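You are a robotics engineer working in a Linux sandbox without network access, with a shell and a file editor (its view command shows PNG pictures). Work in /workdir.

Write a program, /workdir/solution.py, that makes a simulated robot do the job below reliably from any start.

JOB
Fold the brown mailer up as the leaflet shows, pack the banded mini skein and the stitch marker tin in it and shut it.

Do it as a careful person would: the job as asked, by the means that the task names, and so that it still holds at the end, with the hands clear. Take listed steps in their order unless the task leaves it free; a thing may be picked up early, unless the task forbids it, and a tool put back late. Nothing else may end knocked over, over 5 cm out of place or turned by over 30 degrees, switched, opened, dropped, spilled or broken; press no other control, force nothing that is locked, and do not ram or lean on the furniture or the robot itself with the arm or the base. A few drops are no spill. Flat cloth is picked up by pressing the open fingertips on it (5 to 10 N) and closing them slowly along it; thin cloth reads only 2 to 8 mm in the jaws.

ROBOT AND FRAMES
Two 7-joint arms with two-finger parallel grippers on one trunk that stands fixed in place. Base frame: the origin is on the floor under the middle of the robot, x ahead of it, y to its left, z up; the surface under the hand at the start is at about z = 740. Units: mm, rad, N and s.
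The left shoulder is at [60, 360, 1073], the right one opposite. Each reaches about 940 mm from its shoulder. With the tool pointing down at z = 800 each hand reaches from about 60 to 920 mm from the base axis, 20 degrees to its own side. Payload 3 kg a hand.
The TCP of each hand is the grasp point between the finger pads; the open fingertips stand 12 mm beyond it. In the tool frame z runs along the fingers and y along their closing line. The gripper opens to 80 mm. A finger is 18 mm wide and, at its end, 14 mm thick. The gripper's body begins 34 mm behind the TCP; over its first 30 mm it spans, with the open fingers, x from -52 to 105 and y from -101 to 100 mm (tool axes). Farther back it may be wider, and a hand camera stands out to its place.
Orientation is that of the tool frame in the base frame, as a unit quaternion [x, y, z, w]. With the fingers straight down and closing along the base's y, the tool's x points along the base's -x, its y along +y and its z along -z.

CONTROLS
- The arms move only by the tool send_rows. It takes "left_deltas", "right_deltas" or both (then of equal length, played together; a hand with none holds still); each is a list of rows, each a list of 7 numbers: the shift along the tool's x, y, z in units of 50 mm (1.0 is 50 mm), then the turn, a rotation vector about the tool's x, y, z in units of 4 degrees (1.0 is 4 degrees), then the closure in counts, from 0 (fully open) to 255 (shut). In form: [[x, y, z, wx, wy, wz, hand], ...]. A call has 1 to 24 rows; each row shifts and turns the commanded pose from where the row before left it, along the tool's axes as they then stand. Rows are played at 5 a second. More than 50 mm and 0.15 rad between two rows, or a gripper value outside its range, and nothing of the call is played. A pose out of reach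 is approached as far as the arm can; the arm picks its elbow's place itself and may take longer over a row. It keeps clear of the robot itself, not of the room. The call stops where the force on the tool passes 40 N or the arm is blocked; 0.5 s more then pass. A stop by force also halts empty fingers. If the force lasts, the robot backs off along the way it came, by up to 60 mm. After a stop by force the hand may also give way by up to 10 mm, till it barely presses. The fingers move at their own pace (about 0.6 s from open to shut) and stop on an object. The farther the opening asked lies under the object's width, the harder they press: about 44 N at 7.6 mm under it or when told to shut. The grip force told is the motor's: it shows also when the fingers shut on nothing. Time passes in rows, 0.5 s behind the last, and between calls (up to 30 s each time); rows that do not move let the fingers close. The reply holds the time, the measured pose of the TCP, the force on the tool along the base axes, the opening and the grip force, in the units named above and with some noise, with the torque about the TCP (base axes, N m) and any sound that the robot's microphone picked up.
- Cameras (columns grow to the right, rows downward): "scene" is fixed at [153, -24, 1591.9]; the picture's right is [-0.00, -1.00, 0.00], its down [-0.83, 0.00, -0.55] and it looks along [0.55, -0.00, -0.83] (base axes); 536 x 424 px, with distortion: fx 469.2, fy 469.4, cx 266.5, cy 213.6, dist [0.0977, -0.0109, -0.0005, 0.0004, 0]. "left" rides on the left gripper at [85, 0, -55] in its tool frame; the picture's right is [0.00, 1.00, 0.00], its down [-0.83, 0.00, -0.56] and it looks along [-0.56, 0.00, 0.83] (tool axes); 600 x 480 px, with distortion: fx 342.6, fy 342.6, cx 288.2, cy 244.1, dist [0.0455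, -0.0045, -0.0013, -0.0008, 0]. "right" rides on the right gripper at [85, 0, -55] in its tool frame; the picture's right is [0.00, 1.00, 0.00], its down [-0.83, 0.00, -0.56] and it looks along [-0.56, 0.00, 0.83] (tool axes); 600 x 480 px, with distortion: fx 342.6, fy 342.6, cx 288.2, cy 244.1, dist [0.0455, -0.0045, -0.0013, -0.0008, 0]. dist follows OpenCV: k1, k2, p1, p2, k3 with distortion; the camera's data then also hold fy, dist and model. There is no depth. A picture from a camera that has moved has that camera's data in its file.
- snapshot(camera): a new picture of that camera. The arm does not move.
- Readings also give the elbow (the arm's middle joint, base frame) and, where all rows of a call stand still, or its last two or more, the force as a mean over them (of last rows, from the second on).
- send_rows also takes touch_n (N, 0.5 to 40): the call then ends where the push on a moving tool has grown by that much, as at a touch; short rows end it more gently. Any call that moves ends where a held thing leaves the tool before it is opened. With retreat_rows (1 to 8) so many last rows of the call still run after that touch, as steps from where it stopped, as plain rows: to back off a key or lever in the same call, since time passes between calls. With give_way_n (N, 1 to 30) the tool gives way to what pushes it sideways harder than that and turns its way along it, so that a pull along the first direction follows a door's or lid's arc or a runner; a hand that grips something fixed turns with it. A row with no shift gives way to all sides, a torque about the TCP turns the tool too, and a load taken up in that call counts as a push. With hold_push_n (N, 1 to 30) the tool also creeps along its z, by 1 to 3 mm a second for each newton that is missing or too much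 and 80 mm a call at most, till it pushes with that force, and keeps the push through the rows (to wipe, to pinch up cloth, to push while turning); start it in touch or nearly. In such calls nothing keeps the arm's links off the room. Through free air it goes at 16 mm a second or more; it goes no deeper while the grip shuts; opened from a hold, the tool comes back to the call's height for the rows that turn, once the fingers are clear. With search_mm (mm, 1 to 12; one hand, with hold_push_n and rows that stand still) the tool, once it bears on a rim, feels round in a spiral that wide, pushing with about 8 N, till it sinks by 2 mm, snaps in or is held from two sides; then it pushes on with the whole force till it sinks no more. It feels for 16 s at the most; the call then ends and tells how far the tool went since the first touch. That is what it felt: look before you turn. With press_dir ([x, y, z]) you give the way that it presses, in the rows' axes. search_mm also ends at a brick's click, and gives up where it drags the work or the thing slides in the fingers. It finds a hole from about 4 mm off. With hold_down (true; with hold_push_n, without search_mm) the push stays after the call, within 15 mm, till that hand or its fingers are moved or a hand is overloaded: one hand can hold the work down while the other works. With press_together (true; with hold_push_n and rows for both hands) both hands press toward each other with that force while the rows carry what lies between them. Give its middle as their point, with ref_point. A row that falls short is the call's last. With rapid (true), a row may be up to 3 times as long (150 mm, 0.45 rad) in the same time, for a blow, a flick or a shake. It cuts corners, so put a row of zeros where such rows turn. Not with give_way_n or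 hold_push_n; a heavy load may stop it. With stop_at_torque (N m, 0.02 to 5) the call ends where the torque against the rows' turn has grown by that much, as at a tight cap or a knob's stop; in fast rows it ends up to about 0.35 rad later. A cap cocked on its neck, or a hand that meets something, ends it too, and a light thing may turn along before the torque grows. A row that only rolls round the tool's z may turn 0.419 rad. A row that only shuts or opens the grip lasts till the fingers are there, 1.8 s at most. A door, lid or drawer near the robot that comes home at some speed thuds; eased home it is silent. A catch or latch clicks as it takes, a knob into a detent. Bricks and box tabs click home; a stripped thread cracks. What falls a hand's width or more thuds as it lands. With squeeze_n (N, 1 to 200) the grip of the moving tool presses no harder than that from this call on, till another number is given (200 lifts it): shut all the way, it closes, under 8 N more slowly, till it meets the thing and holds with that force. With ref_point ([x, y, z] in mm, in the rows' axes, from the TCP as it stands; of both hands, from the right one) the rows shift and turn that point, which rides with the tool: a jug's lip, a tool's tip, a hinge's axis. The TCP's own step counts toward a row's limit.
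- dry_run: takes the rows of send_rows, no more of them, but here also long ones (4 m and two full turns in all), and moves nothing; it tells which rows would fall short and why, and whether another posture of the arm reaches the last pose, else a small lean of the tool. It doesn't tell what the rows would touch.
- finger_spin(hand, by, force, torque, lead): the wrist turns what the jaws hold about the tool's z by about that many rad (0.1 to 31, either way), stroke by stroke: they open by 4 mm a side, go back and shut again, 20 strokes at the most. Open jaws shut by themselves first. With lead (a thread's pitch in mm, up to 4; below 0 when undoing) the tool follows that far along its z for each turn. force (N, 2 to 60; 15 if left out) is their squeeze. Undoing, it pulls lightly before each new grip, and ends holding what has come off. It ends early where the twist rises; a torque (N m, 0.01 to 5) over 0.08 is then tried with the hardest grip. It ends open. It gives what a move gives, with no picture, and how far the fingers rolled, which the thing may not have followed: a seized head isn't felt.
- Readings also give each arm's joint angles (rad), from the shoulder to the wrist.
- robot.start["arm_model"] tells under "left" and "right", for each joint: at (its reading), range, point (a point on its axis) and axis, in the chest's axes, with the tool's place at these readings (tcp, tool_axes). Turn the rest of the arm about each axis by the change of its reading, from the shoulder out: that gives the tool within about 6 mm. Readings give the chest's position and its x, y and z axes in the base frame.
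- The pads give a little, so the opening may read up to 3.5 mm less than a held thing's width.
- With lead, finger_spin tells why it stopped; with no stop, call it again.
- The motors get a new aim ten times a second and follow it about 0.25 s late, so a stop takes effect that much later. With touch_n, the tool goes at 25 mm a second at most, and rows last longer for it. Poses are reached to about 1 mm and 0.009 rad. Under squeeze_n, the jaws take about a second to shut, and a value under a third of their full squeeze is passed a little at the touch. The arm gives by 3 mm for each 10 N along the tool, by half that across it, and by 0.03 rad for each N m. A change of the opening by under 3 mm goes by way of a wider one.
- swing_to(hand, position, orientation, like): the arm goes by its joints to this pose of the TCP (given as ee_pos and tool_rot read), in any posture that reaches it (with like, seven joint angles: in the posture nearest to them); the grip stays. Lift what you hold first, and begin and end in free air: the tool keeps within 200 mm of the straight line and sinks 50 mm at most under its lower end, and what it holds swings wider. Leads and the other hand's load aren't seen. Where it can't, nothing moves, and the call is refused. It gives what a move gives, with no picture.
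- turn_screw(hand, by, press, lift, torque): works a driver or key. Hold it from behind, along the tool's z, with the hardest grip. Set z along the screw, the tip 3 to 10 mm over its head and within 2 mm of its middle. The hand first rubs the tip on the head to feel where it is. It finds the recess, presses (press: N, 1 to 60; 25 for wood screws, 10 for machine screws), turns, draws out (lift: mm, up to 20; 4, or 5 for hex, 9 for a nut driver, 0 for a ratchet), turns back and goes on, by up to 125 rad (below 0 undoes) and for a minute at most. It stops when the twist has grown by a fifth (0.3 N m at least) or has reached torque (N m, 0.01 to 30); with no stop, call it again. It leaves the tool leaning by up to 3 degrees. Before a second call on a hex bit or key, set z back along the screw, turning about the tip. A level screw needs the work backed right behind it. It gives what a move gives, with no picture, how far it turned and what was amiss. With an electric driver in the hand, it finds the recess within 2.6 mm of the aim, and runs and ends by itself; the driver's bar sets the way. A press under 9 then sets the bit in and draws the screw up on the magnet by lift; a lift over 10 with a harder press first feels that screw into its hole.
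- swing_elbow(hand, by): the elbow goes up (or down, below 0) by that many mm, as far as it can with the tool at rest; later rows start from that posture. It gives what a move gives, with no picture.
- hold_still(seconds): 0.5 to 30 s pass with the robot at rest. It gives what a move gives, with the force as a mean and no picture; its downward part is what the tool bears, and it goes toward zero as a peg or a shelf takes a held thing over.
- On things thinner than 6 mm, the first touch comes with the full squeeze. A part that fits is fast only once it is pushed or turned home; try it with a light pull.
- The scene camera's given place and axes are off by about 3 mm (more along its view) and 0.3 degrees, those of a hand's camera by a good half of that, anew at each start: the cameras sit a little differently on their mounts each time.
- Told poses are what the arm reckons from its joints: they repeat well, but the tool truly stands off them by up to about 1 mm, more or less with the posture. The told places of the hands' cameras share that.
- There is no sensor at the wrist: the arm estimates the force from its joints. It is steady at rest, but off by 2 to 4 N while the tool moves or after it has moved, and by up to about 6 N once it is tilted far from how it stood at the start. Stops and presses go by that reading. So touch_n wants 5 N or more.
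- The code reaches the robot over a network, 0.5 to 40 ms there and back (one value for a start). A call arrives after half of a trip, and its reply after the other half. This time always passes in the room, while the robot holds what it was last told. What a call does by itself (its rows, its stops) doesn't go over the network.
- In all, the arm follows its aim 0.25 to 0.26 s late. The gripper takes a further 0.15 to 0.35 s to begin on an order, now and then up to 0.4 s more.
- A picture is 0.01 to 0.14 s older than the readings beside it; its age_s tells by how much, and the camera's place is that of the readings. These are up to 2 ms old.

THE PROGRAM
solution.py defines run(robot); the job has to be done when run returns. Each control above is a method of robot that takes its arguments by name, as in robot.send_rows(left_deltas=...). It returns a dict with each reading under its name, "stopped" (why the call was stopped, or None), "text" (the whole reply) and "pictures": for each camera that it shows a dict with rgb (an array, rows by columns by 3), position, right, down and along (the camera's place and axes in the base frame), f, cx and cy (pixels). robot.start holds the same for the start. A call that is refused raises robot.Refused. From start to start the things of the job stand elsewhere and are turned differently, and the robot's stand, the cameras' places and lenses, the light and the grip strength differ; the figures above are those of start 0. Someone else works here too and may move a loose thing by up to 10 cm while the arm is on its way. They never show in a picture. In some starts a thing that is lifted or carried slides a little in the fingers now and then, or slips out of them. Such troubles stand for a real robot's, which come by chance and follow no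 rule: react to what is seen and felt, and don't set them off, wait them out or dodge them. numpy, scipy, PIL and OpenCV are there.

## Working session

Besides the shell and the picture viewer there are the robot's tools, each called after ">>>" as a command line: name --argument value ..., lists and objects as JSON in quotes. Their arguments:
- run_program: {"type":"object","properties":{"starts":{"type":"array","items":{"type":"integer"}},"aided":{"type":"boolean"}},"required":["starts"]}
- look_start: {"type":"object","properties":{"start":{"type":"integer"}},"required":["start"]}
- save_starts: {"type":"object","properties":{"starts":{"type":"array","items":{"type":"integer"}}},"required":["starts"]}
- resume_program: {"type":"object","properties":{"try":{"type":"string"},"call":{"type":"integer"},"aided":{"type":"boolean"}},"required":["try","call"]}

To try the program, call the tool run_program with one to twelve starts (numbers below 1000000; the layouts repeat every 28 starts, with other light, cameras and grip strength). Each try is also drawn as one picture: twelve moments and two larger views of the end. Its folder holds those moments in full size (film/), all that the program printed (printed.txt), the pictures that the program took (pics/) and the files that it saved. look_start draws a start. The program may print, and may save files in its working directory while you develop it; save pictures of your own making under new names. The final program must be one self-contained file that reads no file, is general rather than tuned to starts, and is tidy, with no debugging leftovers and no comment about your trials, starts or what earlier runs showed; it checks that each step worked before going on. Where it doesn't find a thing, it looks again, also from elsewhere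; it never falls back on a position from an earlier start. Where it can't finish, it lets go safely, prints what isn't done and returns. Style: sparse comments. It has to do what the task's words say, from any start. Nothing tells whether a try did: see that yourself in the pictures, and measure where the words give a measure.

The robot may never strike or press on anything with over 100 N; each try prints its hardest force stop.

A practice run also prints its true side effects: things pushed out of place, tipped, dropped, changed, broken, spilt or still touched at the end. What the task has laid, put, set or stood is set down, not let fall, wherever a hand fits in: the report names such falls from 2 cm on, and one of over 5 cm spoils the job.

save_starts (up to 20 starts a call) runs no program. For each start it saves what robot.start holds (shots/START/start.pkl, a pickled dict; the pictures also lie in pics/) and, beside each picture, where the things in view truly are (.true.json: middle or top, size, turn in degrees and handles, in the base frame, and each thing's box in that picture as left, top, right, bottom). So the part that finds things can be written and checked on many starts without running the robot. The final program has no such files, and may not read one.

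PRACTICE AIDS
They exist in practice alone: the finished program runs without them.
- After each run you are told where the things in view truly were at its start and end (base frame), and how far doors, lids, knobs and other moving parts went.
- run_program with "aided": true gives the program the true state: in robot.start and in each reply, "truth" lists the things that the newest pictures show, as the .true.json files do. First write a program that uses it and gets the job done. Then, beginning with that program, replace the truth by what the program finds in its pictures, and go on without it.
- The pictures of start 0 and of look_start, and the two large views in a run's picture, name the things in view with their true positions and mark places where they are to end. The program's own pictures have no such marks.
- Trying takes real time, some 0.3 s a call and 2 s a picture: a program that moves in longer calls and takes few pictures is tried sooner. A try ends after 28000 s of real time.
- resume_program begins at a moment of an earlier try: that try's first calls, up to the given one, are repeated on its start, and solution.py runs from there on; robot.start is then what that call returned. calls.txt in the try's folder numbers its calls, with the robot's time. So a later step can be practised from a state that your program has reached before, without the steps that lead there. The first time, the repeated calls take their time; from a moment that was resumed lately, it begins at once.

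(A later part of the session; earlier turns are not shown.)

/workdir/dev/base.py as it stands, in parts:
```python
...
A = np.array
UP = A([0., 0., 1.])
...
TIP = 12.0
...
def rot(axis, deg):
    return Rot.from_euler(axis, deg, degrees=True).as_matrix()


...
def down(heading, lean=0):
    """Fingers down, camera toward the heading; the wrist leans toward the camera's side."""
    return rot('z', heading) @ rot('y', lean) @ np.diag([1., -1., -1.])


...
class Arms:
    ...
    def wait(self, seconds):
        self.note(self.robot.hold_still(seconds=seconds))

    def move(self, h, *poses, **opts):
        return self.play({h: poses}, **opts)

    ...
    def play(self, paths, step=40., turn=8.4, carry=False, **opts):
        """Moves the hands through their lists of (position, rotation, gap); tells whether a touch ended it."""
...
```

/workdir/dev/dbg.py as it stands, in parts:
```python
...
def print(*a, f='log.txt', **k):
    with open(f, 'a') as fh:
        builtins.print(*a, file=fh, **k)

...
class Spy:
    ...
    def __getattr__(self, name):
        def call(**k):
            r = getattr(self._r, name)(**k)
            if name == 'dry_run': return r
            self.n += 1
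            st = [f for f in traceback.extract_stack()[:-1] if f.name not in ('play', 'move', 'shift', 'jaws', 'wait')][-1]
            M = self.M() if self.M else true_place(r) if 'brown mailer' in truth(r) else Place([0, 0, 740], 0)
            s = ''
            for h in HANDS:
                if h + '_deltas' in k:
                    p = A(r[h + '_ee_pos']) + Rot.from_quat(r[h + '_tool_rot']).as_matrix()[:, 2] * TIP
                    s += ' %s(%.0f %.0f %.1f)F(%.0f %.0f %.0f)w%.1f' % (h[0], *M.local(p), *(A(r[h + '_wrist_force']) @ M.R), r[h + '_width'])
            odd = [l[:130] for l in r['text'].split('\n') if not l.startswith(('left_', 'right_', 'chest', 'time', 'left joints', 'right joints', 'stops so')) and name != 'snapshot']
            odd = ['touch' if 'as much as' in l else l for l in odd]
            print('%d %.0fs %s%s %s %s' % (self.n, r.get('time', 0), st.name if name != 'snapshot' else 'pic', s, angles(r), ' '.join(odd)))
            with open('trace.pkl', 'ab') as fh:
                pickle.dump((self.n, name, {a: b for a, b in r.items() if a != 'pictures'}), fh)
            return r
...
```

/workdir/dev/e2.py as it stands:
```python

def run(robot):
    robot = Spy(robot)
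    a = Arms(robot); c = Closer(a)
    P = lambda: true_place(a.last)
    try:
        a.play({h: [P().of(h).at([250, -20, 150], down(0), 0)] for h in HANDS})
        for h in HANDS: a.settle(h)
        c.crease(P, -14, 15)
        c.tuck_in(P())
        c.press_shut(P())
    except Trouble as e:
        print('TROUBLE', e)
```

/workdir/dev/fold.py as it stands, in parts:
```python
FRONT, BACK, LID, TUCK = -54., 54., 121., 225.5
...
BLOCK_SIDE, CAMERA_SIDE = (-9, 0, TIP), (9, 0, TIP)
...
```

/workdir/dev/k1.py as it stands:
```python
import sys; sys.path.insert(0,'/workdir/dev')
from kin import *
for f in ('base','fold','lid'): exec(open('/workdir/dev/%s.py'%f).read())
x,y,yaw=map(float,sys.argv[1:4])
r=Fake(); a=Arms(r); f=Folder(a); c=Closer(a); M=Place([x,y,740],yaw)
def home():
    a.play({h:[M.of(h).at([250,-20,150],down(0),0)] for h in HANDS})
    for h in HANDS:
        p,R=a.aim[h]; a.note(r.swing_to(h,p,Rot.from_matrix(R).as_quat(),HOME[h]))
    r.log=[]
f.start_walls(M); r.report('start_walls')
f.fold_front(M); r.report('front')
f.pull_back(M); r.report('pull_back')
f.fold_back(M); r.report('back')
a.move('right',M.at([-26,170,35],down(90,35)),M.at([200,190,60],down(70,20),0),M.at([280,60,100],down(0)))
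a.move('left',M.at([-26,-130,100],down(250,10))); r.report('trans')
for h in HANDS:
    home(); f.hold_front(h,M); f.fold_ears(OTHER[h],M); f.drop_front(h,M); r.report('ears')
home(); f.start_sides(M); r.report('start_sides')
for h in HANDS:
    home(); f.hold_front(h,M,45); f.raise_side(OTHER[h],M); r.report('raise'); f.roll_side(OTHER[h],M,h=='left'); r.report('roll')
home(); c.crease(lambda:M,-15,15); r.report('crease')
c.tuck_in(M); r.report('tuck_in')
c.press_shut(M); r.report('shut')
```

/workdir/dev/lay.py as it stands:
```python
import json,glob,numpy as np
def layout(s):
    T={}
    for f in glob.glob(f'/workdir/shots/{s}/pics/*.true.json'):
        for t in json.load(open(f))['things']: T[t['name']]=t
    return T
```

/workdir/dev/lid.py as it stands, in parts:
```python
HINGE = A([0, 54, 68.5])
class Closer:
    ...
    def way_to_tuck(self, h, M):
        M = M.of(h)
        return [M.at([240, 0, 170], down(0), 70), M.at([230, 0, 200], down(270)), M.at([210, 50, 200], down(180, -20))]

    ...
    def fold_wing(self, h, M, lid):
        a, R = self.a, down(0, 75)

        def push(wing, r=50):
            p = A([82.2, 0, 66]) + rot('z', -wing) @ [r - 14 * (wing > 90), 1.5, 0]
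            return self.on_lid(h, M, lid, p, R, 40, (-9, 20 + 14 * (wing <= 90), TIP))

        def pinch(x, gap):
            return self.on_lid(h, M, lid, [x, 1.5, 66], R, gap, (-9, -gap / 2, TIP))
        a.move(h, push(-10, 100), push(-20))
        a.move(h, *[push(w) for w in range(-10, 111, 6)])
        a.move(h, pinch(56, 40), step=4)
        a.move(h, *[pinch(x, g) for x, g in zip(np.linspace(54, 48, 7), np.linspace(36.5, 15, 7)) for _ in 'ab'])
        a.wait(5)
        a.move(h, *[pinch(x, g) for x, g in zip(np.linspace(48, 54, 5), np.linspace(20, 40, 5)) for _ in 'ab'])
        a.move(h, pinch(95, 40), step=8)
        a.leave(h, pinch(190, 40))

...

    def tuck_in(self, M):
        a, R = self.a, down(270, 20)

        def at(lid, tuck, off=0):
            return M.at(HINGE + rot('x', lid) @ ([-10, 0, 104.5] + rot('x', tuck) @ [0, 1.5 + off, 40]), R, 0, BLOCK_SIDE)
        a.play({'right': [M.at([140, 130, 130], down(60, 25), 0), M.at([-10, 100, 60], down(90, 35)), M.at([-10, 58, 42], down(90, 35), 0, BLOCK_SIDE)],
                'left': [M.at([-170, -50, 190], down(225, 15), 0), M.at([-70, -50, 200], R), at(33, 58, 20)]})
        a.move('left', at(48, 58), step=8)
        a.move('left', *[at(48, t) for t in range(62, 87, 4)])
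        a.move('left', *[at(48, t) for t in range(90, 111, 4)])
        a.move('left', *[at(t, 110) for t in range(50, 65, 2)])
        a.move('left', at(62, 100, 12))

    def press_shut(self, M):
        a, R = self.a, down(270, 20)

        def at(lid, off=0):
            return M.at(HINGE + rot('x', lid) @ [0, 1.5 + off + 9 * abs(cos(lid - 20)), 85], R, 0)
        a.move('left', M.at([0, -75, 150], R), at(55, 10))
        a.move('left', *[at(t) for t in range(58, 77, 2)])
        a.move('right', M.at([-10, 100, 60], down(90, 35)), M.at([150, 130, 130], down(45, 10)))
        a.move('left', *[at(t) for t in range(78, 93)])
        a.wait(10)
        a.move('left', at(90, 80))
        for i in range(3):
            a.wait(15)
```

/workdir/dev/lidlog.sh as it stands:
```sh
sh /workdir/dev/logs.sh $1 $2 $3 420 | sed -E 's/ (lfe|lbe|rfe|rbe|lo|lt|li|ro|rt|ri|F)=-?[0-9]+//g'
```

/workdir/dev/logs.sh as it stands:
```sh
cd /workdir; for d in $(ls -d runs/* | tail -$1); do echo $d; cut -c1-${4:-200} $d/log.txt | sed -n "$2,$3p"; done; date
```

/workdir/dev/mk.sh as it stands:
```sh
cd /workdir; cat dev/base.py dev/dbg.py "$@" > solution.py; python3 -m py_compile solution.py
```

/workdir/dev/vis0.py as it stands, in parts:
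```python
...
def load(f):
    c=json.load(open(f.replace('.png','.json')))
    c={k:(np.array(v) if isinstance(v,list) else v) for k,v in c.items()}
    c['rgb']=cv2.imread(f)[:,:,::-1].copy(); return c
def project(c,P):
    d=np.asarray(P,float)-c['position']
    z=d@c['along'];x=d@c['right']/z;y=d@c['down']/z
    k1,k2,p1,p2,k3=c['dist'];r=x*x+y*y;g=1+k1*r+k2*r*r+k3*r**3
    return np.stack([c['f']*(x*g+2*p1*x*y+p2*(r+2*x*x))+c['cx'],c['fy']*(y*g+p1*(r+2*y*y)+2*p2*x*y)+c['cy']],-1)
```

>>> resume_program --try "runs/047_start55" --call 156 --aided true

```text
start 55: the program ran to its end; ended at 542 s after 58 calls; force stops 0; side effects: none; picture: runs/052_start55/film.png
truly, at the start (base frame, mm): brown mailer middle [535.0, -109.0, 741.0], turned -112.0 degrees; banded mini skein middle [793.0, 150.0, 752.0], turned 133.0 degrees; brown mailer inside top [539.0, -110.0, 743.0], turned -112.0 degrees; stitch marker tin middle [324.0, -184.0, 749.0], turned -124.0 degrees; brown mailer left inner wall middle [609.0, 77.0, 741.0], turned to 0.0 degrees (shut 90.0, open 0.0); brown mailer left wall top middle [596.0, 43.0, 741.0], turned to 0.0 degrees (shut 90.0, open 0.0); brown mailer left front ear middle [497.0, 29.0, 741.0], turned to -0.0 degrees (shut 90.0, open 0.0); brown mailer left outer wall middle [582.0, 9.0, 741.0], turned to -0.0 degrees (shut 90.0, open 0.0); brown mailer right inner wall middle [461.0, -295.0, 741.0], turned to 0.0 degrees (shut 90.0, open 0.0); brown mailer left back ear middle [657.0, -35.0, 741.0], turned to 0.0 degrees (shut 90.0, open 0.0); brown mailer right back ear middle [573.0, -246.0, 741.0], turned to 0.0 degrees (shut 90.0, open 0.0); brown mailer right wall top middle [475.0, -261.0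, 741.0], turned to 0.0 degrees (shut 90.0, open 0.0); brown mailer right outer wall middle [488.0, -227.0, 741.0], turned to -0.0 degrees (shut 90.0, open 0.0); brown mailer right lid wing middle [657.0, -272.0, 741.0], turned to 0.0 degrees (shut 90.0, open 0.0); brown mailer front wall middle [454.0, -77.0, 741.0], turned to 0.0 degrees (shut 90.0, open 0.0); brown mailer right front ear middle [413.0, -183.0, 741.0], turned to -0.0 degrees (shut 90.0, open 0.0)
truly, at the end (base frame, mm): brown mailer middle [573.0, -89.0, 741.0], turned -109.0 degrees; banded mini skein middle [793.0, 150.0, 752.0], turned 133.0 degrees; brown mailer inside top [577.0, -91.0, 743.0], turned -109.0 degrees; stitch marker tin middle [314.0, -180.0, 749.0], turned -125.0 degrees; brown mailer tuck flap middle [558.0, -84.0, 900.0], turned to 66.5 degrees (shut 90.0, open 0.0); brown mailer right lid wing middle [561.0, -170.0, 844.0], turned to 94.2 degrees (shut 90.0, open 0.0); brown mailer lid middle [608.0, -102.0, 855.0], turned to 32.9 degrees (shut 90.0, open 0.0); brown mailer left lid wing middle [613.0, -20.0, 844.0], turned to 98.5 degrees (shut 90.0, open 0.0); brown mailer front wall middle [521.0, -71.0, 775.0], turned to 88.9 degrees (shut 90.0, open 0.0); brown mailer right wall top middle [543.0, -175.0, 809.0], turned to 88.5 degrees (shut 90.0, open 0.0); brown mailer right back ear middle [575.0, -185.0, 776.0], turned to 89.4 degrees (shut 90.0, open 0.0); brown mailer left wall top middle [602.0, -4.0, 809.0], turned to 89.8 degrees (shut 90.0, open 0.0); brown mailer right outer wall middle [542.0, -178.0, 775.0], turned to 89.6 degrees (shut 90.0, open 0.0); brown mailer right inner wall middle [544.0, -171.0, 776.0], turned to 90.8 degrees (shut 90.0, open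 0.0); brown mailer left front ear middle [573.0, 6.0, 774.0], turned to 89.5 degrees (shut 90.0, open 0.0); brown mailer right front ear middle [514.0, -164.0, 774.0], turned to 89.5 degrees (shut 90.0, open 0.0)
truly, parts that move: brown mailer left inner wall turns from 90 (shut) to 0 (open) degrees: 0 at the start, 0 to 89.6 on the way, 89.6 at the end; brown mailer left wall top turns from 90 (shut) to 0 (open) degrees: 0 at the start, 0 to 89.9 on the way, 89.8 at the end; brown mailer left front ear turns from 90 (shut) to 0 (open) degrees: -0 at the start, -0 to 89.5 on the way, 89.5 at the end; brown mailer left outer wall turns from 90 (shut) to 0 (open) degrees: -0 at the start, -0 to 89.6 on the way, 89.6 at the end; brown mailer right inner wall turns from 90 (shut) to 0 (open) degrees: 0 at the start, 0 to 90.8 on the way, 90.8 at the end; brown mailer left back ear turns from 90 (shut) to 0 (open) degrees: 0 at the start, 0 to 89.5 on the way, 89.4 at the end; brown mailer right back ear turns from 90 (shut) to 0 (open) degrees: 0 at the start, 0 to 89.5 on the way, 89.4 at the end; brown mailer right wall top turns from 90 (shut) to 0 (open) degrees: 0 at the start, 0 to 88.7 on the way, 88.5 at the end
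```

```bash
cd /workdir && sh dev/lidlog.sh 1 12 80 | cut -c1-220
```

```text
runs/052_start55
12 371s crease r(116 69 125.0)F(2 -2 2)w39.4 B=89 lid=-13 tuck=56 lw=1 | 527 -85 742 y-109 t0 
13 372s leave r(177 69 124.8)F(2 -5 3)w39.4 lid=-13 tuck=56 lw=1 | 527 -85 742 y-109 t0 
14 374s fold_wing r(131 120 111.0)F(3 -4 2)w39.4 lid=-13 tuck=56 lw=1 | 527 -85 742 y-109 t0 
15 378s fold_wing r(76 58 127.9)F(3 -3 1)w39.7 B=89 lid=-15 tuck=58 lw=1 rw=107 | 525 -82 742 y-109 t0 
16 380s fold_wing r(60 55 128.4)F(4 -4 0)w39.7 B=89 lid=-15 tuck=58 lw=1 rw=126 | 524 -82 742 y-109 t0 
17 383s fold_wing r(50 62 125.7)F(3 -2 1)w14.8 B=89 lid=-13 tuck=56 lw=1 rw=161 | 528 -85 742 y-109 t0 
18 388s fold_wing B=89 lid=-13 tuck=56 lw=1 rw=161 | 528 -85 742 y-109 t0 
19 391s fold_wing r(56 51 128.8)F(3 -2 2)w40.0 B=89 lid=-13 tuck=56 lw=1 rw=128 | 528 -85 742 y-109 t0 
20 393s fold_wing r(96 51 128.3)F(1 -2 2)w40.0 B=89 lid=-14 tuck=56 lw=1 rw=94 | 527 -85 742 y-109 t0 
21 394s leave r(191 50 128.7)F(3 -3 1)w40.0 lid=-14 tuck=56 lw=1 rw=94 | 527 -85 742 y-109 t0 
22 395s drop_tuck l(-56 61 192.1)F(-1 -0 -0)w30.7 lid=-14 tuck=56 lw=1 rw=94 | 527 -85 741 y-109 t0 
23 396s leave l(-166 61 191.9)F(-2 -1 2)w30.7 lid=-14 tuck=56 lw=1 rw=94 | 527 -85 741 y-109 t0 
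24 402s drop_tuck l(-235 2 186.1)F(0 -2 -1)w69.6 lid=-14 tuck=56 lw=1 rw=94 | 527 -85 741 y-109 t0 
25 403s drop_tuck l(-241 2 170.8)F(-2 -1 -0)w69.6 lid=-14 tuck=56 lw=1 rw=94 | 527 -85 741 y-109 t0 
26 408s take_tuck r(224 13 199.4)F(1 -2 2)w70.2 tuck=56 lw=1 rw=94 | 527 -85 741 y-109 t0 
27 414s take_tuck r(70 59 192.5)F(2 -4 1)w69.9 B=89 lid=-14 tuck=56 lw=1 rw=103 | 530 -72 741 y-108 t0 
28 415s take_tuck r(70 63 192.9)F(1 -3 3)w2.0 B=89 lid=-15 tuck=59 lw=1 rw=94 | 528 -70 741 y-109 t0 
29 418s fold_wing l(-116 124 111.4)F(-4 -0 -0)w39.7 B=89 lid=-16 tuck=59 lw=1 rw=94 | 528 -70 742 y-109 t0 
30 423s fold_wing l(-62 75 128.2)F(-7 2 -1)w39.7 B=89 lid=-17 tuck=63 lw=132 rw=94 | 513 -70 746 y-107 t3 
31 424s fold_wing l(-44 59 128.2)F(-3 1 -2)w39.7 B=89 lid=-17 tuck=60 lw=140 rw=94 | 524 -70 742 y-108 t0 
32 428s fold_wing l(-40 73 126.3)F(-10 0 -1)w15.1 B=89 lid=-14 tuck=59 lw=169 rw=94 | 523 -71 743 y-108 t2 
33 434s fold_wing B=89 lid=-14 tuck=59 lw=169 rw=94 | 523 -71 743 y-108 t2 
34 436s fold_wing l(-42 60 128.9)F(-2 0 0)w40.3 B=89 lid=-18 tuck=60 lw=142 rw=94 | 523 -70 742 y-108 t0 
35 438s fold_wing l(-82 59 128.8)F(-0 -0 -1)w40.3 B=89 lid=-17 tuck=60 lw=99 rw=94 | 525 -70 742 y-108 t0 
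36 439s leave l(-178 61 128.8)F(-1 1 1)w40.3 lid=-17 tuck=60 lw=99 rw=94 | 525 -70 742 y-108 t0 
37 443s crease r(70 -62 118.0)F(2 -4 2)w2.0 lid=55 tuck=57 lw=99 rw=94 | 533 -70 741 y-108 t0 
38 449s crease lid=55 tuck=57 lw=99 rw=94 | 533 -70 741 y-108 t0 
39 450s crease r(72 -38 154.6)F(1 -4 1)w2.0 lid=35 tuck=55 lw=99 rw=94 | 536 -71 742 y-109 t0 
40 452s drop_tuck r(71 -38 154.5)F(1 -3 -1)w29.9 lid=31 tuck=55 lw=99 rw=94 | 536 -72 741 y-109 t0 
41 453s leave r(181 -39 154.5)F(2 -3 -1)w29.9 lid=31 lw=99 rw=94 | 536 -72 741 y-109 t0 
42 459s drop_tuck r(245 -4 196.9)F(-0 -1 -0)w69.9 B=90 lid=31 tuck=55 lw=99 rw=94 | 536 -72 741 y-109 t0 
43 461s drop_tuck r(254 -4 169.7)F(0 -1 2)w69.9 B=90 lid=31 tuck=55 lw=99 rw=94 | 536 -72 741 y-109 t0 
44 465s tuck_in l(-9 -51 174.2)F(-2 -3 0)w0.0 r(-10 65 36.6)F(1 -2 4)w0.0 B=90 lid=31 tuck=55 lw=99 rw=94 | 536 -72 741 y-109 t0 
45 467s tuck_in l(-10 -70 126.5)F(-2 -0 1)w0.0 B=90 lid=43 tuck=68 lw=99 rw=94 | 536 -72 741 y-109 t0 
46 469s tuck_in l(-10 -64 109.4)F(-1 -3 1)w0.0 B=90 lid=45 tuck=86 lw=99 rw=94 | 539 -73 741 y-109 t0 
47 470s tuck_in l(-9 -51 99.7)F(-1 -4 1)w0.0 B=90 lid=45 tuck=107 lw=99 rw=94 | 540 -73 741 y-109 t0 
48 473s tuck_in l(-11 -57 72.1)F(-2 -3 1)w0.0 B=90 lid=59 tuck=107 lw=99 rw=94 | 539 -74 741 y-109 t0 
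49 473s tuck_in l(-10 -74 81.3)F(-2 1 0)w0.0 B=90 lid=55 tuck=89 lw=99 rw=94 | 539 -74 742 y-109 t0 
50 475s press_shut l(-4 4 134.5)F(-2 -12 2)w0.0 B=90 lid=30 tuck=115 lw=98 rw=94 | 528 -76 761 y-108 t21 
51 477s press_shut l(-4 -13 99.8)F(-0 -9 9)w0.0 B=84 lid=61 tuck=115 lw=98 rw=94 | 524 -75 762 y-107 t23 
52 480s press_shut r(145 96 128.7)F(-1 -2 1)w0.0 lid=32 tuck=66 lw=98 rw=94 | 570 -89 741 y-109 t0 
53 484s press_shut l(-3 -67 70.6)F(-1 -2 2)w0.0 lid=38 tuck=78 lw=98 rw=94 | 573 -89 741 y-109 t0 
54 494s press_shut lid=38 tuck=78 lw=98 rw=94 | 573 -89 741 y-109 t0 
55 495s press_shut l(-3 -67 153.6)F(-2 -2 -2)w0.0 lid=33 tuck=66 lw=98 rw=94 | 573 -89 741 y-109 t0 
56 511s press_shut lid=33 tuck=66 lw=98 rw=94 | 573 -89 741 y-109 t0 
57 526s press_shut lid=33 tuck=66 lw=98 rw=94 | 573 -89 741 y-109 t0 
58 542s press_shut lid=33 tuck=66 lw=98 rw=94 | 573 -89 741 y-109 t0 
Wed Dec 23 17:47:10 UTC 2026
```

```bash
cd /workdir && python3 - <<'E'
s=open('/workdir/dev/lid.py').read()
old=s[s.index("    def tuck_in"):]
new='''    def tuck_in(self, M):
        a = self.a

        def push(lid, tuck, off=0):
            return M.at(HINGE + rot('x', lid) @ ([-15, 0, 104.5] + rot('x', tuck) @ [0, 1.5 + off, 34]), down(270, 25), 0, BLOCK_SIDE)

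        def cap(lid, off=0):
            rear, along = A([25, 56.5 + off, 58 + off]), rot('x', lid) @ UP
            d = HINGE + rot('x', lid) @ [25, 1.5, 0] - [25, 56.5, 58]
            d += along * (np.sqrt(76 ** 2 - d @ d + (d @ along) ** 2) - d @ along)
            return M.at(rear, rot('x', -np.degrees(np.arctan2(d[2], -d[1]))) @ down(0), 76, (0, -38, TIP))

        def both(*stops):
            a.play({'left': [push(*s) for s in stops], 'right': [cap(s[0] - max(0, 100 - s[1]) / 6) for s in stops]})
        a.play({'right': [M.at([170, 130, 150], down(0), 76), cap(28, 40), cap(28)],
                'left': [M.at([-170, -50, 190], down(225, 15), 0), M.at([-70, -55, 200], down(270, 25)), push(31, 55, 20)]})
        both((31, 55, 8), (32, 55), (36, 57), (40, 60), (44, 64), *[(48, t) for t in range(70, 115, 4)])
        both(*[(t, 114) for t in range(50, 62, 2)], (63, 112), (65, 110), (67, 108))
        a.move('left', push(67, 100, 6), push(60, 90, 30), M.at([-150, -100, 150], down(240, 10)))
        a.move('right', *[cap(t) for t in np.arange(68, 93.1, 1.25)])
        a.wait(10)
        a.move('right', cap(85), cap(70, 10), cap(70, 60))
        for i in range(3):
            a.wait(15)
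'''
s=s.replace(old,new).replace("M.at([240, 0, 170], down(0), 70)","M.at([240, 0, 170], down(0), 44)").replace("np.linspace(36.5, 15, 7)","np.linspace(36.6, 16.5, 7)")
open('/workdir/dev/lid.py','w').write(s)
for f in ('e2','k1'):
    s=open('/workdir/dev/%s.py'%f).read()
    s=''.join(l for l in s.splitlines(True) if 'press_shut' not in l)
    open('/workdir/dev/%s.py'%f,'w').write(s)
E
python3 dev/k1.py 525 -86 -110 | tail -2; sh dev/mk.sh dev/fold.py dev/lid.py dev/e2.py
```

```text
crease       437s d=185 |l q3 -0.0..0.7 q4 1.2..2.1 q5 -0.1..1.8 q6 0.8..1.4 q7 -2.0..1.3 v0.20 |r q3 -0.4..0.2 q4 2.2..3.0 q5 -0.1..2.6 q6 0.3..1.9 q7 -2.5..1.5 v0.46
tuck_in      510s d= 19 |l q3 -0.1..0.7 q4 1.7..2.5 q5 -1.2..0.8 q6 0.1..1.1 q7 -2.0..1.5 v0.50 |r q3 -0.2..0.1 q4 1.1..2.7 q5 -0.1..0.5 q6 0.6..2.0 q7 -1.2..-0.9 v0.20
```

>>> resume_program --try "runs/047_start55" --call 156 --aided true

```text
start 55: the program ran to its end; ended at 538 s after 53 calls; force stops 0; side effects: none; picture: runs/053_start55/film.png
truly, at the start (base frame, mm): brown mailer middle [535.0, -109.0, 741.0], turned -112.0 degrees; banded mini skein middle [793.0, 150.0, 752.0], turned 133.0 degrees; brown mailer inside top [539.0, -110.0, 743.0], turned -112.0 degrees; stitch marker tin middle [324.0, -184.0, 749.0], turned -124.0 degrees; brown mailer left inner wall middle [609.0, 77.0, 741.0], turned to 0.0 degrees (shut 90.0, open 0.0); brown mailer left wall top middle [596.0, 43.0, 741.0], turned to 0.0 degrees (shut 90.0, open 0.0); brown mailer left front ear middle [497.0, 29.0, 741.0], turned to -0.0 degrees (shut 90.0, open 0.0); brown mailer left outer wall middle [582.0, 9.0, 741.0], turned to -0.0 degrees (shut 90.0, open 0.0); brown mailer right inner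 wall middle [461.0, -295.0, 741.0], turned to 0.0 degrees (shut 90.0, open 0.0); brown mailer left back ear middle [657.0, -35.0, 741.0], turned to 0.0 degrees (shut 90.0, open 0.0); brown mailer right back ear middle [573.0, -246.0, 741.0], turned to 0.0 degrees (shut 90.0, open 0.0); brown mailer right wall top middle [475.0, -261.0, 741.0], turned to 0.0 degrees (shut 90.0, open 0.0); brown mailer right outer wall middle [488.0, -227.0, 741.0], turned to -0.0 degrees (shut 90.0, open 0.0); brown mailer right lid wing middle [657.0, -272.0, 741.0], turned to 0.0 degrees (shut 90.0, open 0.0); brown mailer front wall middle [454.0, -77.0, 741.0], turned to 0.0 degrees (shut 90.0, open 0.0); brown mailer right front ear middle [413.0, -183.0, 741.0], turned to -0.0 degrees (shut 90.0, open 0.0)
truly, at the end (base frame, mm): brown mailer middle [516.0, -84.0, 741.0], turned -113.0 degrees; banded mini skein middle [793.0, 150.0, 752.0], turned 133.0 degrees; brown mailer inside top [519.0, -86.0, 743.0], turned -113.0 degrees; stitch marker tin middle [314.0, -180.0, 749.0], turned -125.0 degrees; brown mailer back wall middle [567.0, -106.0, 775.0], turned to 86.5 degrees (shut 90.0, open 0.0); brown mailer lid middle [521.0, -86.0, 806.0], turned to 96.0 degrees (shut 90.0, open 0.0); brown mailer right wall top middle [480.0, -167.0, 809.0], turned to 86.3 degrees (shut 90.0, open 0.0); brown mailer right back ear middle [510.0, -180.0, 775.0], turned to 89.5 degrees (shut 90.0, open 0.0); brown mailer left wall top middle [551.0, -1.0, 809.0], turned to 89.8 degrees (shut 90.0, open 0.0); brown mailer right lid wing middle [490.0, -161.0, 781.0], turned to 92.1 degrees (shut 90.0, open 0.0); brown mailer left front ear middle [523.0, 11.0, 774.0], turned to 89.5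 degrees (shut 90.0, open 0.0); brown mailer right inner wall middle [482.0, -164.0, 776.0], turned to 93.1 degrees (shut 90.0, open 0.0); brown mailer left back ear middle [580.0, -14.0, 775.0], turned to 89.4 degrees (shut 90.0, open 0.0); brown mailer right outer wall middle [479.0, -170.0, 775.0], turned to 89.6 degrees (shut 90.0, open 0.0); brown mailer left lid wing middle [554.0, -12.0, 781.0], turned to 92.5 degrees (shut 90.0, open 0.0); brown mailer left outer wall middle [552.0, 2.0, 775.0], turned to 89.6 degrees (shut 90.0, open 0.0)
truly, parts that move: brown mailer left inner wall turns from 90 (shut) to 0 (open) degrees: 0 at the start, 0 to 89.6 on the way, 89.6 at the end; brown mailer left wall top turns from 90 (shut) to 0 (open) degrees: 0 at the start, 0 to 89.9 on the way, 89.8 at the end; brown mailer left front ear turns from 90 (shut) to 0 (open) degrees: -0 at the start, -0 to 89.5 on the way, 89.5 at the end; brown mailer left outer wall turns from 90 (shut) to 0 (open) degrees: -0 at the start, -0 to 89.6 on the way, 89.6 at the end; brown mailer right inner wall turns from 90 (shut) to 0 (open) degrees: 0 at the start, 0 to 93.1 on the way, 93.1 at the end; brown mailer left back ear turns from 90 (shut) to 0 (open) degrees: 0 at the start, 0 to 89.5 on the way, 89.4 at the end; brown mailer right back ear turns from 90 (shut) to 0 (open) degrees: 0 at the start, 0 to 90.2 on the way, 89.5 at the end; brown mailer right wall top turns from 90 (shut) to 0 (open) degrees: 0 at the start, 0 to 88.7 on the way, 86.3 at the end
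```

```bash
cd /workdir && sh dev/lidlog.sh 1 26 80 | cut -c1-220
```

```text
runs/053_start55
26 409s take_tuck r(224 13 199.8)F(1 -1 1)w43.8 tuck=56 lw=1 rw=92 | 527 -86 741 y-109 t0 
27 414s take_tuck r(57 59 191.6)F(2 -5 0)w43.8 B=89 lid=-14 tuck=56 lw=1 rw=92 | 527 -86 741 y-109 t0 
28 416s take_tuck r(57 62 192.3)F(2 -3 -0)w2.6 B=89 lid=-14 tuck=57 lw=1 rw=92 | 525 -84 742 y-109 t0 
29 419s fold_wing l(-129 123 111.7)F(-3 1 -0)w39.4 lid=-14 tuck=57 lw=1 rw=92 | 525 -84 742 y-109 t0 
30 424s fold_wing l(-75 61 127.8)F(-4 1 -1)w39.4 B=89 lid=-16 tuck=59 lw=112 rw=92 | 521 -85 742 y-109 t0 
31 425s fold_wing l(-60 56 128.5)F(-6 1 -1)w39.4 B=89 lid=-16 tuck=59 lw=128 rw=92 | 522 -85 742 y-109 t0 
32 429s fold_wing l(-49 64 126.3)F(-4 -1 -1)w17.1 B=89 lid=-14 tuck=57 lw=158 rw=92 | 526 -84 742 y-109 t0 
33 435s fold_wing B=89 lid=-14 tuck=57 lw=158 rw=92 | 526 -84 742 y-109 t0 
34 437s fold_wing l(-55 52 128.3)F(-3 -0 -0)w39.4 B=89 lid=-14 tuck=57 lw=130 rw=92 | 526 -85 742 y-109 t0 
35 439s fold_wing l(-96 53 128.9)F(0 2 1)w39.4 B=89 lid=-14 tuck=57 lw=93 rw=92 | 525 -84 742 y-109 t0 
36 440s leave l(-191 53 129.0)F(-2 1 0)w39.4 lid=-14 tuck=57 lw=93 rw=92 | 525 -84 742 y-109 t0 
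37 445s crease r(58 -53 118.6)F(2 -3 6)w2.6 lid=60 tuck=58 lw=93 rw=92 | 521 -81 742 y-109 t0 
38 450s crease lid=60 tuck=58 lw=93 rw=92 | 521 -81 742 y-109 t0 
39 452s crease r(57 -29 154.4)F(0 -5 1)w2.6 lid=40 tuck=56 lw=93 rw=92 | 523 -83 742 y-109 t0 
40 453s drop_tuck r(57 -29 154.4)F(1 -5 -1)w30.7 lid=34 tuck=56 lw=93 rw=92 | 523 -83 741 y-109 t0 
41 454s leave r(167 -30 154.5)F(1 -3 -1)w30.7 tuck=56 lw=93 rw=92 | 523 -83 741 y-109 t0 
42 460s drop_tuck r(232 5 196.8)F(-0 -1 1)w43.5 B=84 lid=34 tuck=56 lw=93 rw=92 | 523 -83 741 y-109 t0 
43 462s drop_tuck r(241 5 169.2)F(-1 -3 0)w43.5 lid=34 lw=93 rw=92 | 523 -83 741 y-109 t0 
44 467s tuck_in l(-14 -34 178.8)F(-2 -1 0)w0.0 r(24 46 93.0)F(-1 -4 2)w75.7 B=85 lid=34 tuck=56 lw=93 rw=92 | 518 -81 741 y-110 t0 
45 471s both l(-14 -42 102.4)F(-0 -6 0)w0.0 r(23 35 87.1)F(-1 0 5)w75.7 B=85 lid=54 tuck=108 lw=93 rw=92 | 521 -83 741 y-111 t0 
46 473s both l(-13 -54 71.9)F(-3 -4 1)w0.0 r(22 27 78.0)F(1 1 3)w75.7 B=86 lid=70 tuck=103 lw=93 rw=92 | 522 -84 742 y-113 t0 
47 475s tuck_in l(-144 -107 150.2)F(-1 -0 -2)w0.0 B=86 lid=70 tuck=100 lw=93 rw=92 | 520 -84 741 y-113 t0 
48 479s tuck_in r(20 27 62.8)F(1 -1 3)w75.7 B=86 lid=96 tuck=83 lw=92 rw=92 | 516 -84 741 y-113 t0 
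49 490s tuck_in B=86 lid=96 tuck=83 lw=92 rw=92 | 516 -84 741 y-113 t0 
50 491s tuck_in r(16 91 135.9)F(1 -0 -0)w75.7 B=86 lid=96 lw=92 rw=92 | 516 -84 741 y-113 t0 
51 507s tuck_in B=86 lid=96 lw=92 rw=92 | 516 -84 741 y-113 t0 
52 522s tuck_in B=86 lid=96 lw=92 rw=92 | 516 -84 741 y-113 t0 
53 538s tuck_in B=86 lid=96 lw=92 rw=92 | 516 -84 741 y-113 t0 
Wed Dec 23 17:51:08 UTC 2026
```

View /workdir/runs/053_start55/film.png

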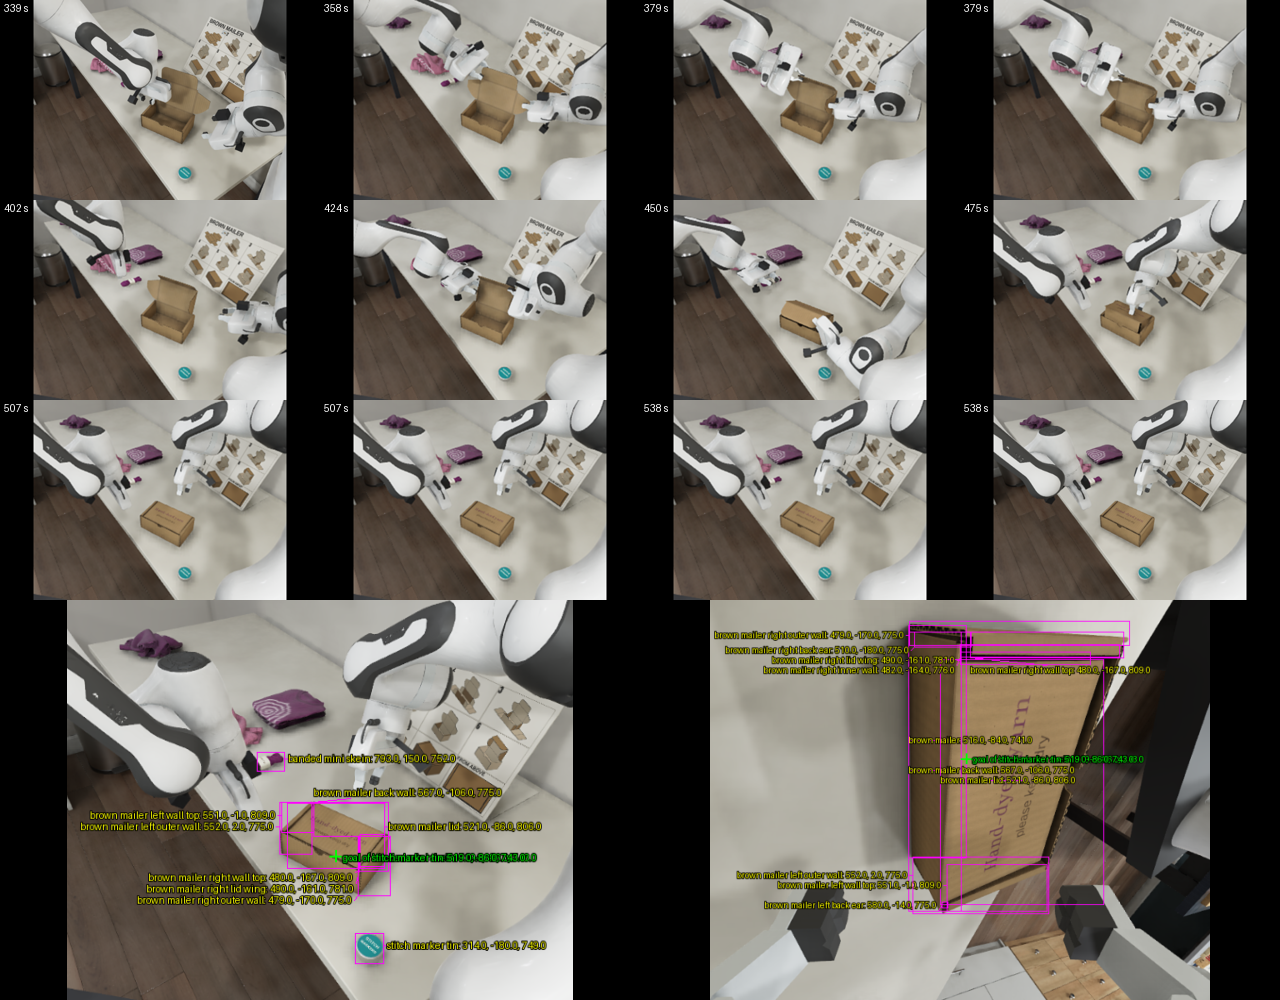

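```bash
cd /workdir
cat dev/vis0.py | head -60; cat dev/mont.py; cat shots/0/pics/*scene.true.json | head -c 1500; python3 - <<'E'
import sys; sys.path.insert(0,'dev')
from lay import *
print()
for s in range(28):
    T=layout(s); o=[]
    for k,n in (('brown mailer','M'),('banded mini skein','S'),('stitch marker tin','T'),('mailer leaflet','L')):
        t=T.get(k); o.append('%s %4d %4d %4d'%(n,*t['centre'][:2],t['yaw']) if t else n+' -')
    print(s,' | '.join(o),[k for k in T if 'mailer' not in k and 'skein' not in k and 'tin' not in k])
E
```

```text
import json,numpy as np,cv2
def load(f):
    c=json.load(open(f.replace('.png','.json')))
    c={k:(np.array(v) if isinstance(v,list) else v) for k,v in c.items()}
    c['rgb']=cv2.imread(f)[:,:,::-1].copy(); return c
def project(c,P):
    d=np.asarray(P,float)-c['position']
    z=d@c['along'];x=d@c['right']/z;y=d@c['down']/z
    k1,k2,p1,p2,k3=c['dist'];r=x*x+y*y;g=1+k1*r+k2*r*r+k3*r**3
    return np.stack([c['f']*(x*g+2*p1*x*y+p2*(r+2*x*x))+c['cx'],c['fy']*(y*g+p1*(r+2*y*y)+2*p2*x*y)+c['cy']],-1)
import sys,glob
from PIL import Image,ImageDraw
out=sys.argv[1]; n=int(sys.argv[2]); fs=sys.argv[3:]
ims=[Image.open(f).convert('RGB') for f in fs]
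w=max(i.width for i in ims);h=max(i.height for i in ims)
im=Image.new('RGB',(w*n,h*((len(ims)+n-1)//n)))
for k,i in enumerate(ims):
    ImageDraw.Draw(i).text((3,3),fs[k].split('/')[-1],fill=(255,255,0))
    im.paste(i,(w*(k%n),h*(k//n)))
im.save(out)
{"time_s": 0.0, "things": [{"name": "brown mailer", "centre": [579.0, -9.0, 741.0], "size": [186.0, 108.0, 3.0], "yaw": -148.0, "tilt": 0, "foot_top_z": [740.0, 743.0], "box": [214, 225, 310, 323]}, {"name": "banded mini skein", "centre": [851.0, 205.0, 752.0], "size": [110.0, 35.0, 24.0], "yaw": 93.0, "tilt": 0, "foot_top_z": [740.0, 764.0], "box": [144, 155, 194, 171]}, {"name": "brown mailer inside", "top": [581.0, -12.0, 743.0], "size": [142.0, 81.0], "yaw": -148.0}, {"name": "stitch marker tin", "centre": [481.0, -245.0, 749.0], "size": [48.0, 48.0, 18.0], "yaw": -168.0, "tilt": 0, "foot_top_z": [740.0, 758.0], "box": [374, 302, 402, 330]}, {"name": "brown mailer left front ear", "centre": [629.0, 125.0, 741.0], "handles": [[647.0, 131.0, 741.0]], "moves": "turns", "axis": [0.53, -0.85, 0.0], "pivot": [608.0, 114.0, 741.0], "now": -0.0, "shut_open": [90.0, 0.0], "box": [182, 234, 214, 265]}, {"name": "brown mailer right lid wing", "centre": [581.0, -212.0, 741.0], "handles": [[565.0, -234.0, 741.0]], "moves": "turns", "axis": [-0.53, 0.85, 0.0], "pivot": [601.0, -198.0, 741.0], "now": 0.0, "shut_open": [90.0, 0.0], "box": [335, 250, 383, 284]}, {"name": "brown mailer left inner wall", "centre": [748.0, 98.0, 741.0], "handles": [[770.0, 111.0, 741.0]], "moves": "turns", "axis": [0.53, -0.85, 0.0], "pivot": [720.0, 80.0, 741.0], "now": 0.0, "shut_open": [90.0, 0.0], "box": [187, 182, 240, 222]}, {"name": "brown mailer left wall top", "centre": [718.0, 79.0, 741.0], "moves"
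0 M  579   -9 -148 | S  851  205   93 | T  481 -245 -168 | L  915 -227 -135 []
1 M  622   98 -135 | S  867  324  120 | T  538 -152   73 | L - []
2 M  529 -101 -166 | S  795  111  -84 | T  371 -267 -104 | L - []
3 M  547  -39  -96 | S  528  254  178 | T  652 -283  158 | L - []
4 M  440   86  -94 | S  376  385   -9 | T  503 -252  150 | L - []
5 M  569   -4 -112 | S  791  233  112 | T  374 -194  -20 | L  862 -367 -135 []
6 M  436   -5 -104 | S  365  265  109 | T  548 -237  150 | L - ['folded toddler t-shirt']
7 M  659 -144  122 | S  882   65 -137 | T  368 -337   52 | L - []
8 M  429  339  -91 | S  571  609   75 | T  538  140 -126 | L - []
9 M  480   45   37 | S  624  271    9 | T - | L - ['pink toddler t-shirt', 'folded toddler t-shirt']
10 M  411  291  -53 | S  412  589  -20 | T  389   12   51 | L  792  218  -91 []
11 M  601  -38  -19 | S  780  256  -46 | T  366 -315  -62 | L - []
12 M  485   24 -131 | S  382  272  139 | T  432 -263 -127 | L - []
13 M  685   53  100 | S  837  222   70 | T  406 -172  131 | L  875 -252 -137 []
14 M  610   -8 -137 | S  751  282  -16 | T  561 -301 -149 | L - []
15 M  569  -26 -132 | S  824   67 -109 | T  532 -251  -83 | L - []
16 M  601   -8 -145 | S  797  259  124 | T  421 -228 -130 | L  938 -260 -134 []
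17 M  562 -142 -156 | S  847   32  -63 | T  314 -255    8 | L - []
18 M  407  -76 -114 | S  643  253 -144 | T  433 -323  -76 | L - []
19 M  560 -138  -46 | S  636  141  -55 | T  349 -221  142 | L - []
20 M  605   14 -133 | S  871  212  -46 | T  367 -235   20 | L  944 -252 -138 []
21 M  448  319  -60 | S  392  658   38 | T  613    5  104 | L - []
22 M  532   30  -29 | S  449  350   85 | T  475 -300   66 | L - []
23 M  509   68  -83 | S  630  311  154 | T  525 -258  112 | L - ['folded toddler t-shirt', 'pink toddler t-shirt']
24 M  547 -104 -166 | S  827   85  -93 | T  316 -321 -131 | L - []
25 M  642   58 -165 | S  840  354   66 | T  535 -246  104 | L  913 -213 -131 []
26 M  510  -36  -33 | S  556  307  177 | T  433 -315 -133 | L - ['folded toddler t-shirt']
27 M  535 -109 -112 | S  793  150  133 | T  324 -184 -124 | L - []
```

```bash
cd /workdir && cat > dev/maps.py <<'E'
import sys,pickle; sys.path.insert(0,'/workdir/dev')
from vis0 import *
def topdown(c,res=4):
    xs=np.arange(1200,100,-res); ys=np.arange(850,-650,-res)
    P=np.stack(np.broadcast_arrays(xs[:,None],ys[None,:],740.),-1).astype(float)
    uv=project(c,P).astype(np.float32)
    im=cv2.remap(c['rgb'],uv[...,0],uv[...,1],cv2.INTER_LINEAR)
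    for x in range(200,1200,200):
        for y in range(-600,850,200): cv2.circle(im,((850-y)//res,(1200-x)//res),2 if y==0 else 1,(255,0,0),-1)
    return im
if __name__=='__main__':
    ims=[]
    for s in map(int,sys.argv[2:]):
        c={k:(np.array(v) if isinstance(v,list) else v) for k,v in pickle.load(open(f'/workdir/shots/{s}/start.pkl','rb'))['pictures']['scene'].items()}
        im=topdown(c); cv2.putText(im,str(s),(5,20),0,.7,(255,255,0),2); ims.append(im)
    while len(ims)%4: ims.append(ims[0]*0)
    cv2.imwrite(sys.argv[1],np.vstack([np.hstack(ims[i:i+4]) for i in range(0,len(ims),4)])[:,:,::-1])
E
python3 dev/maps.py /tmp/m1.png $(seq 0 15); python3 dev/maps.py /tmp/m2.png $(seq 16 27)
```

```text
(no output)
```

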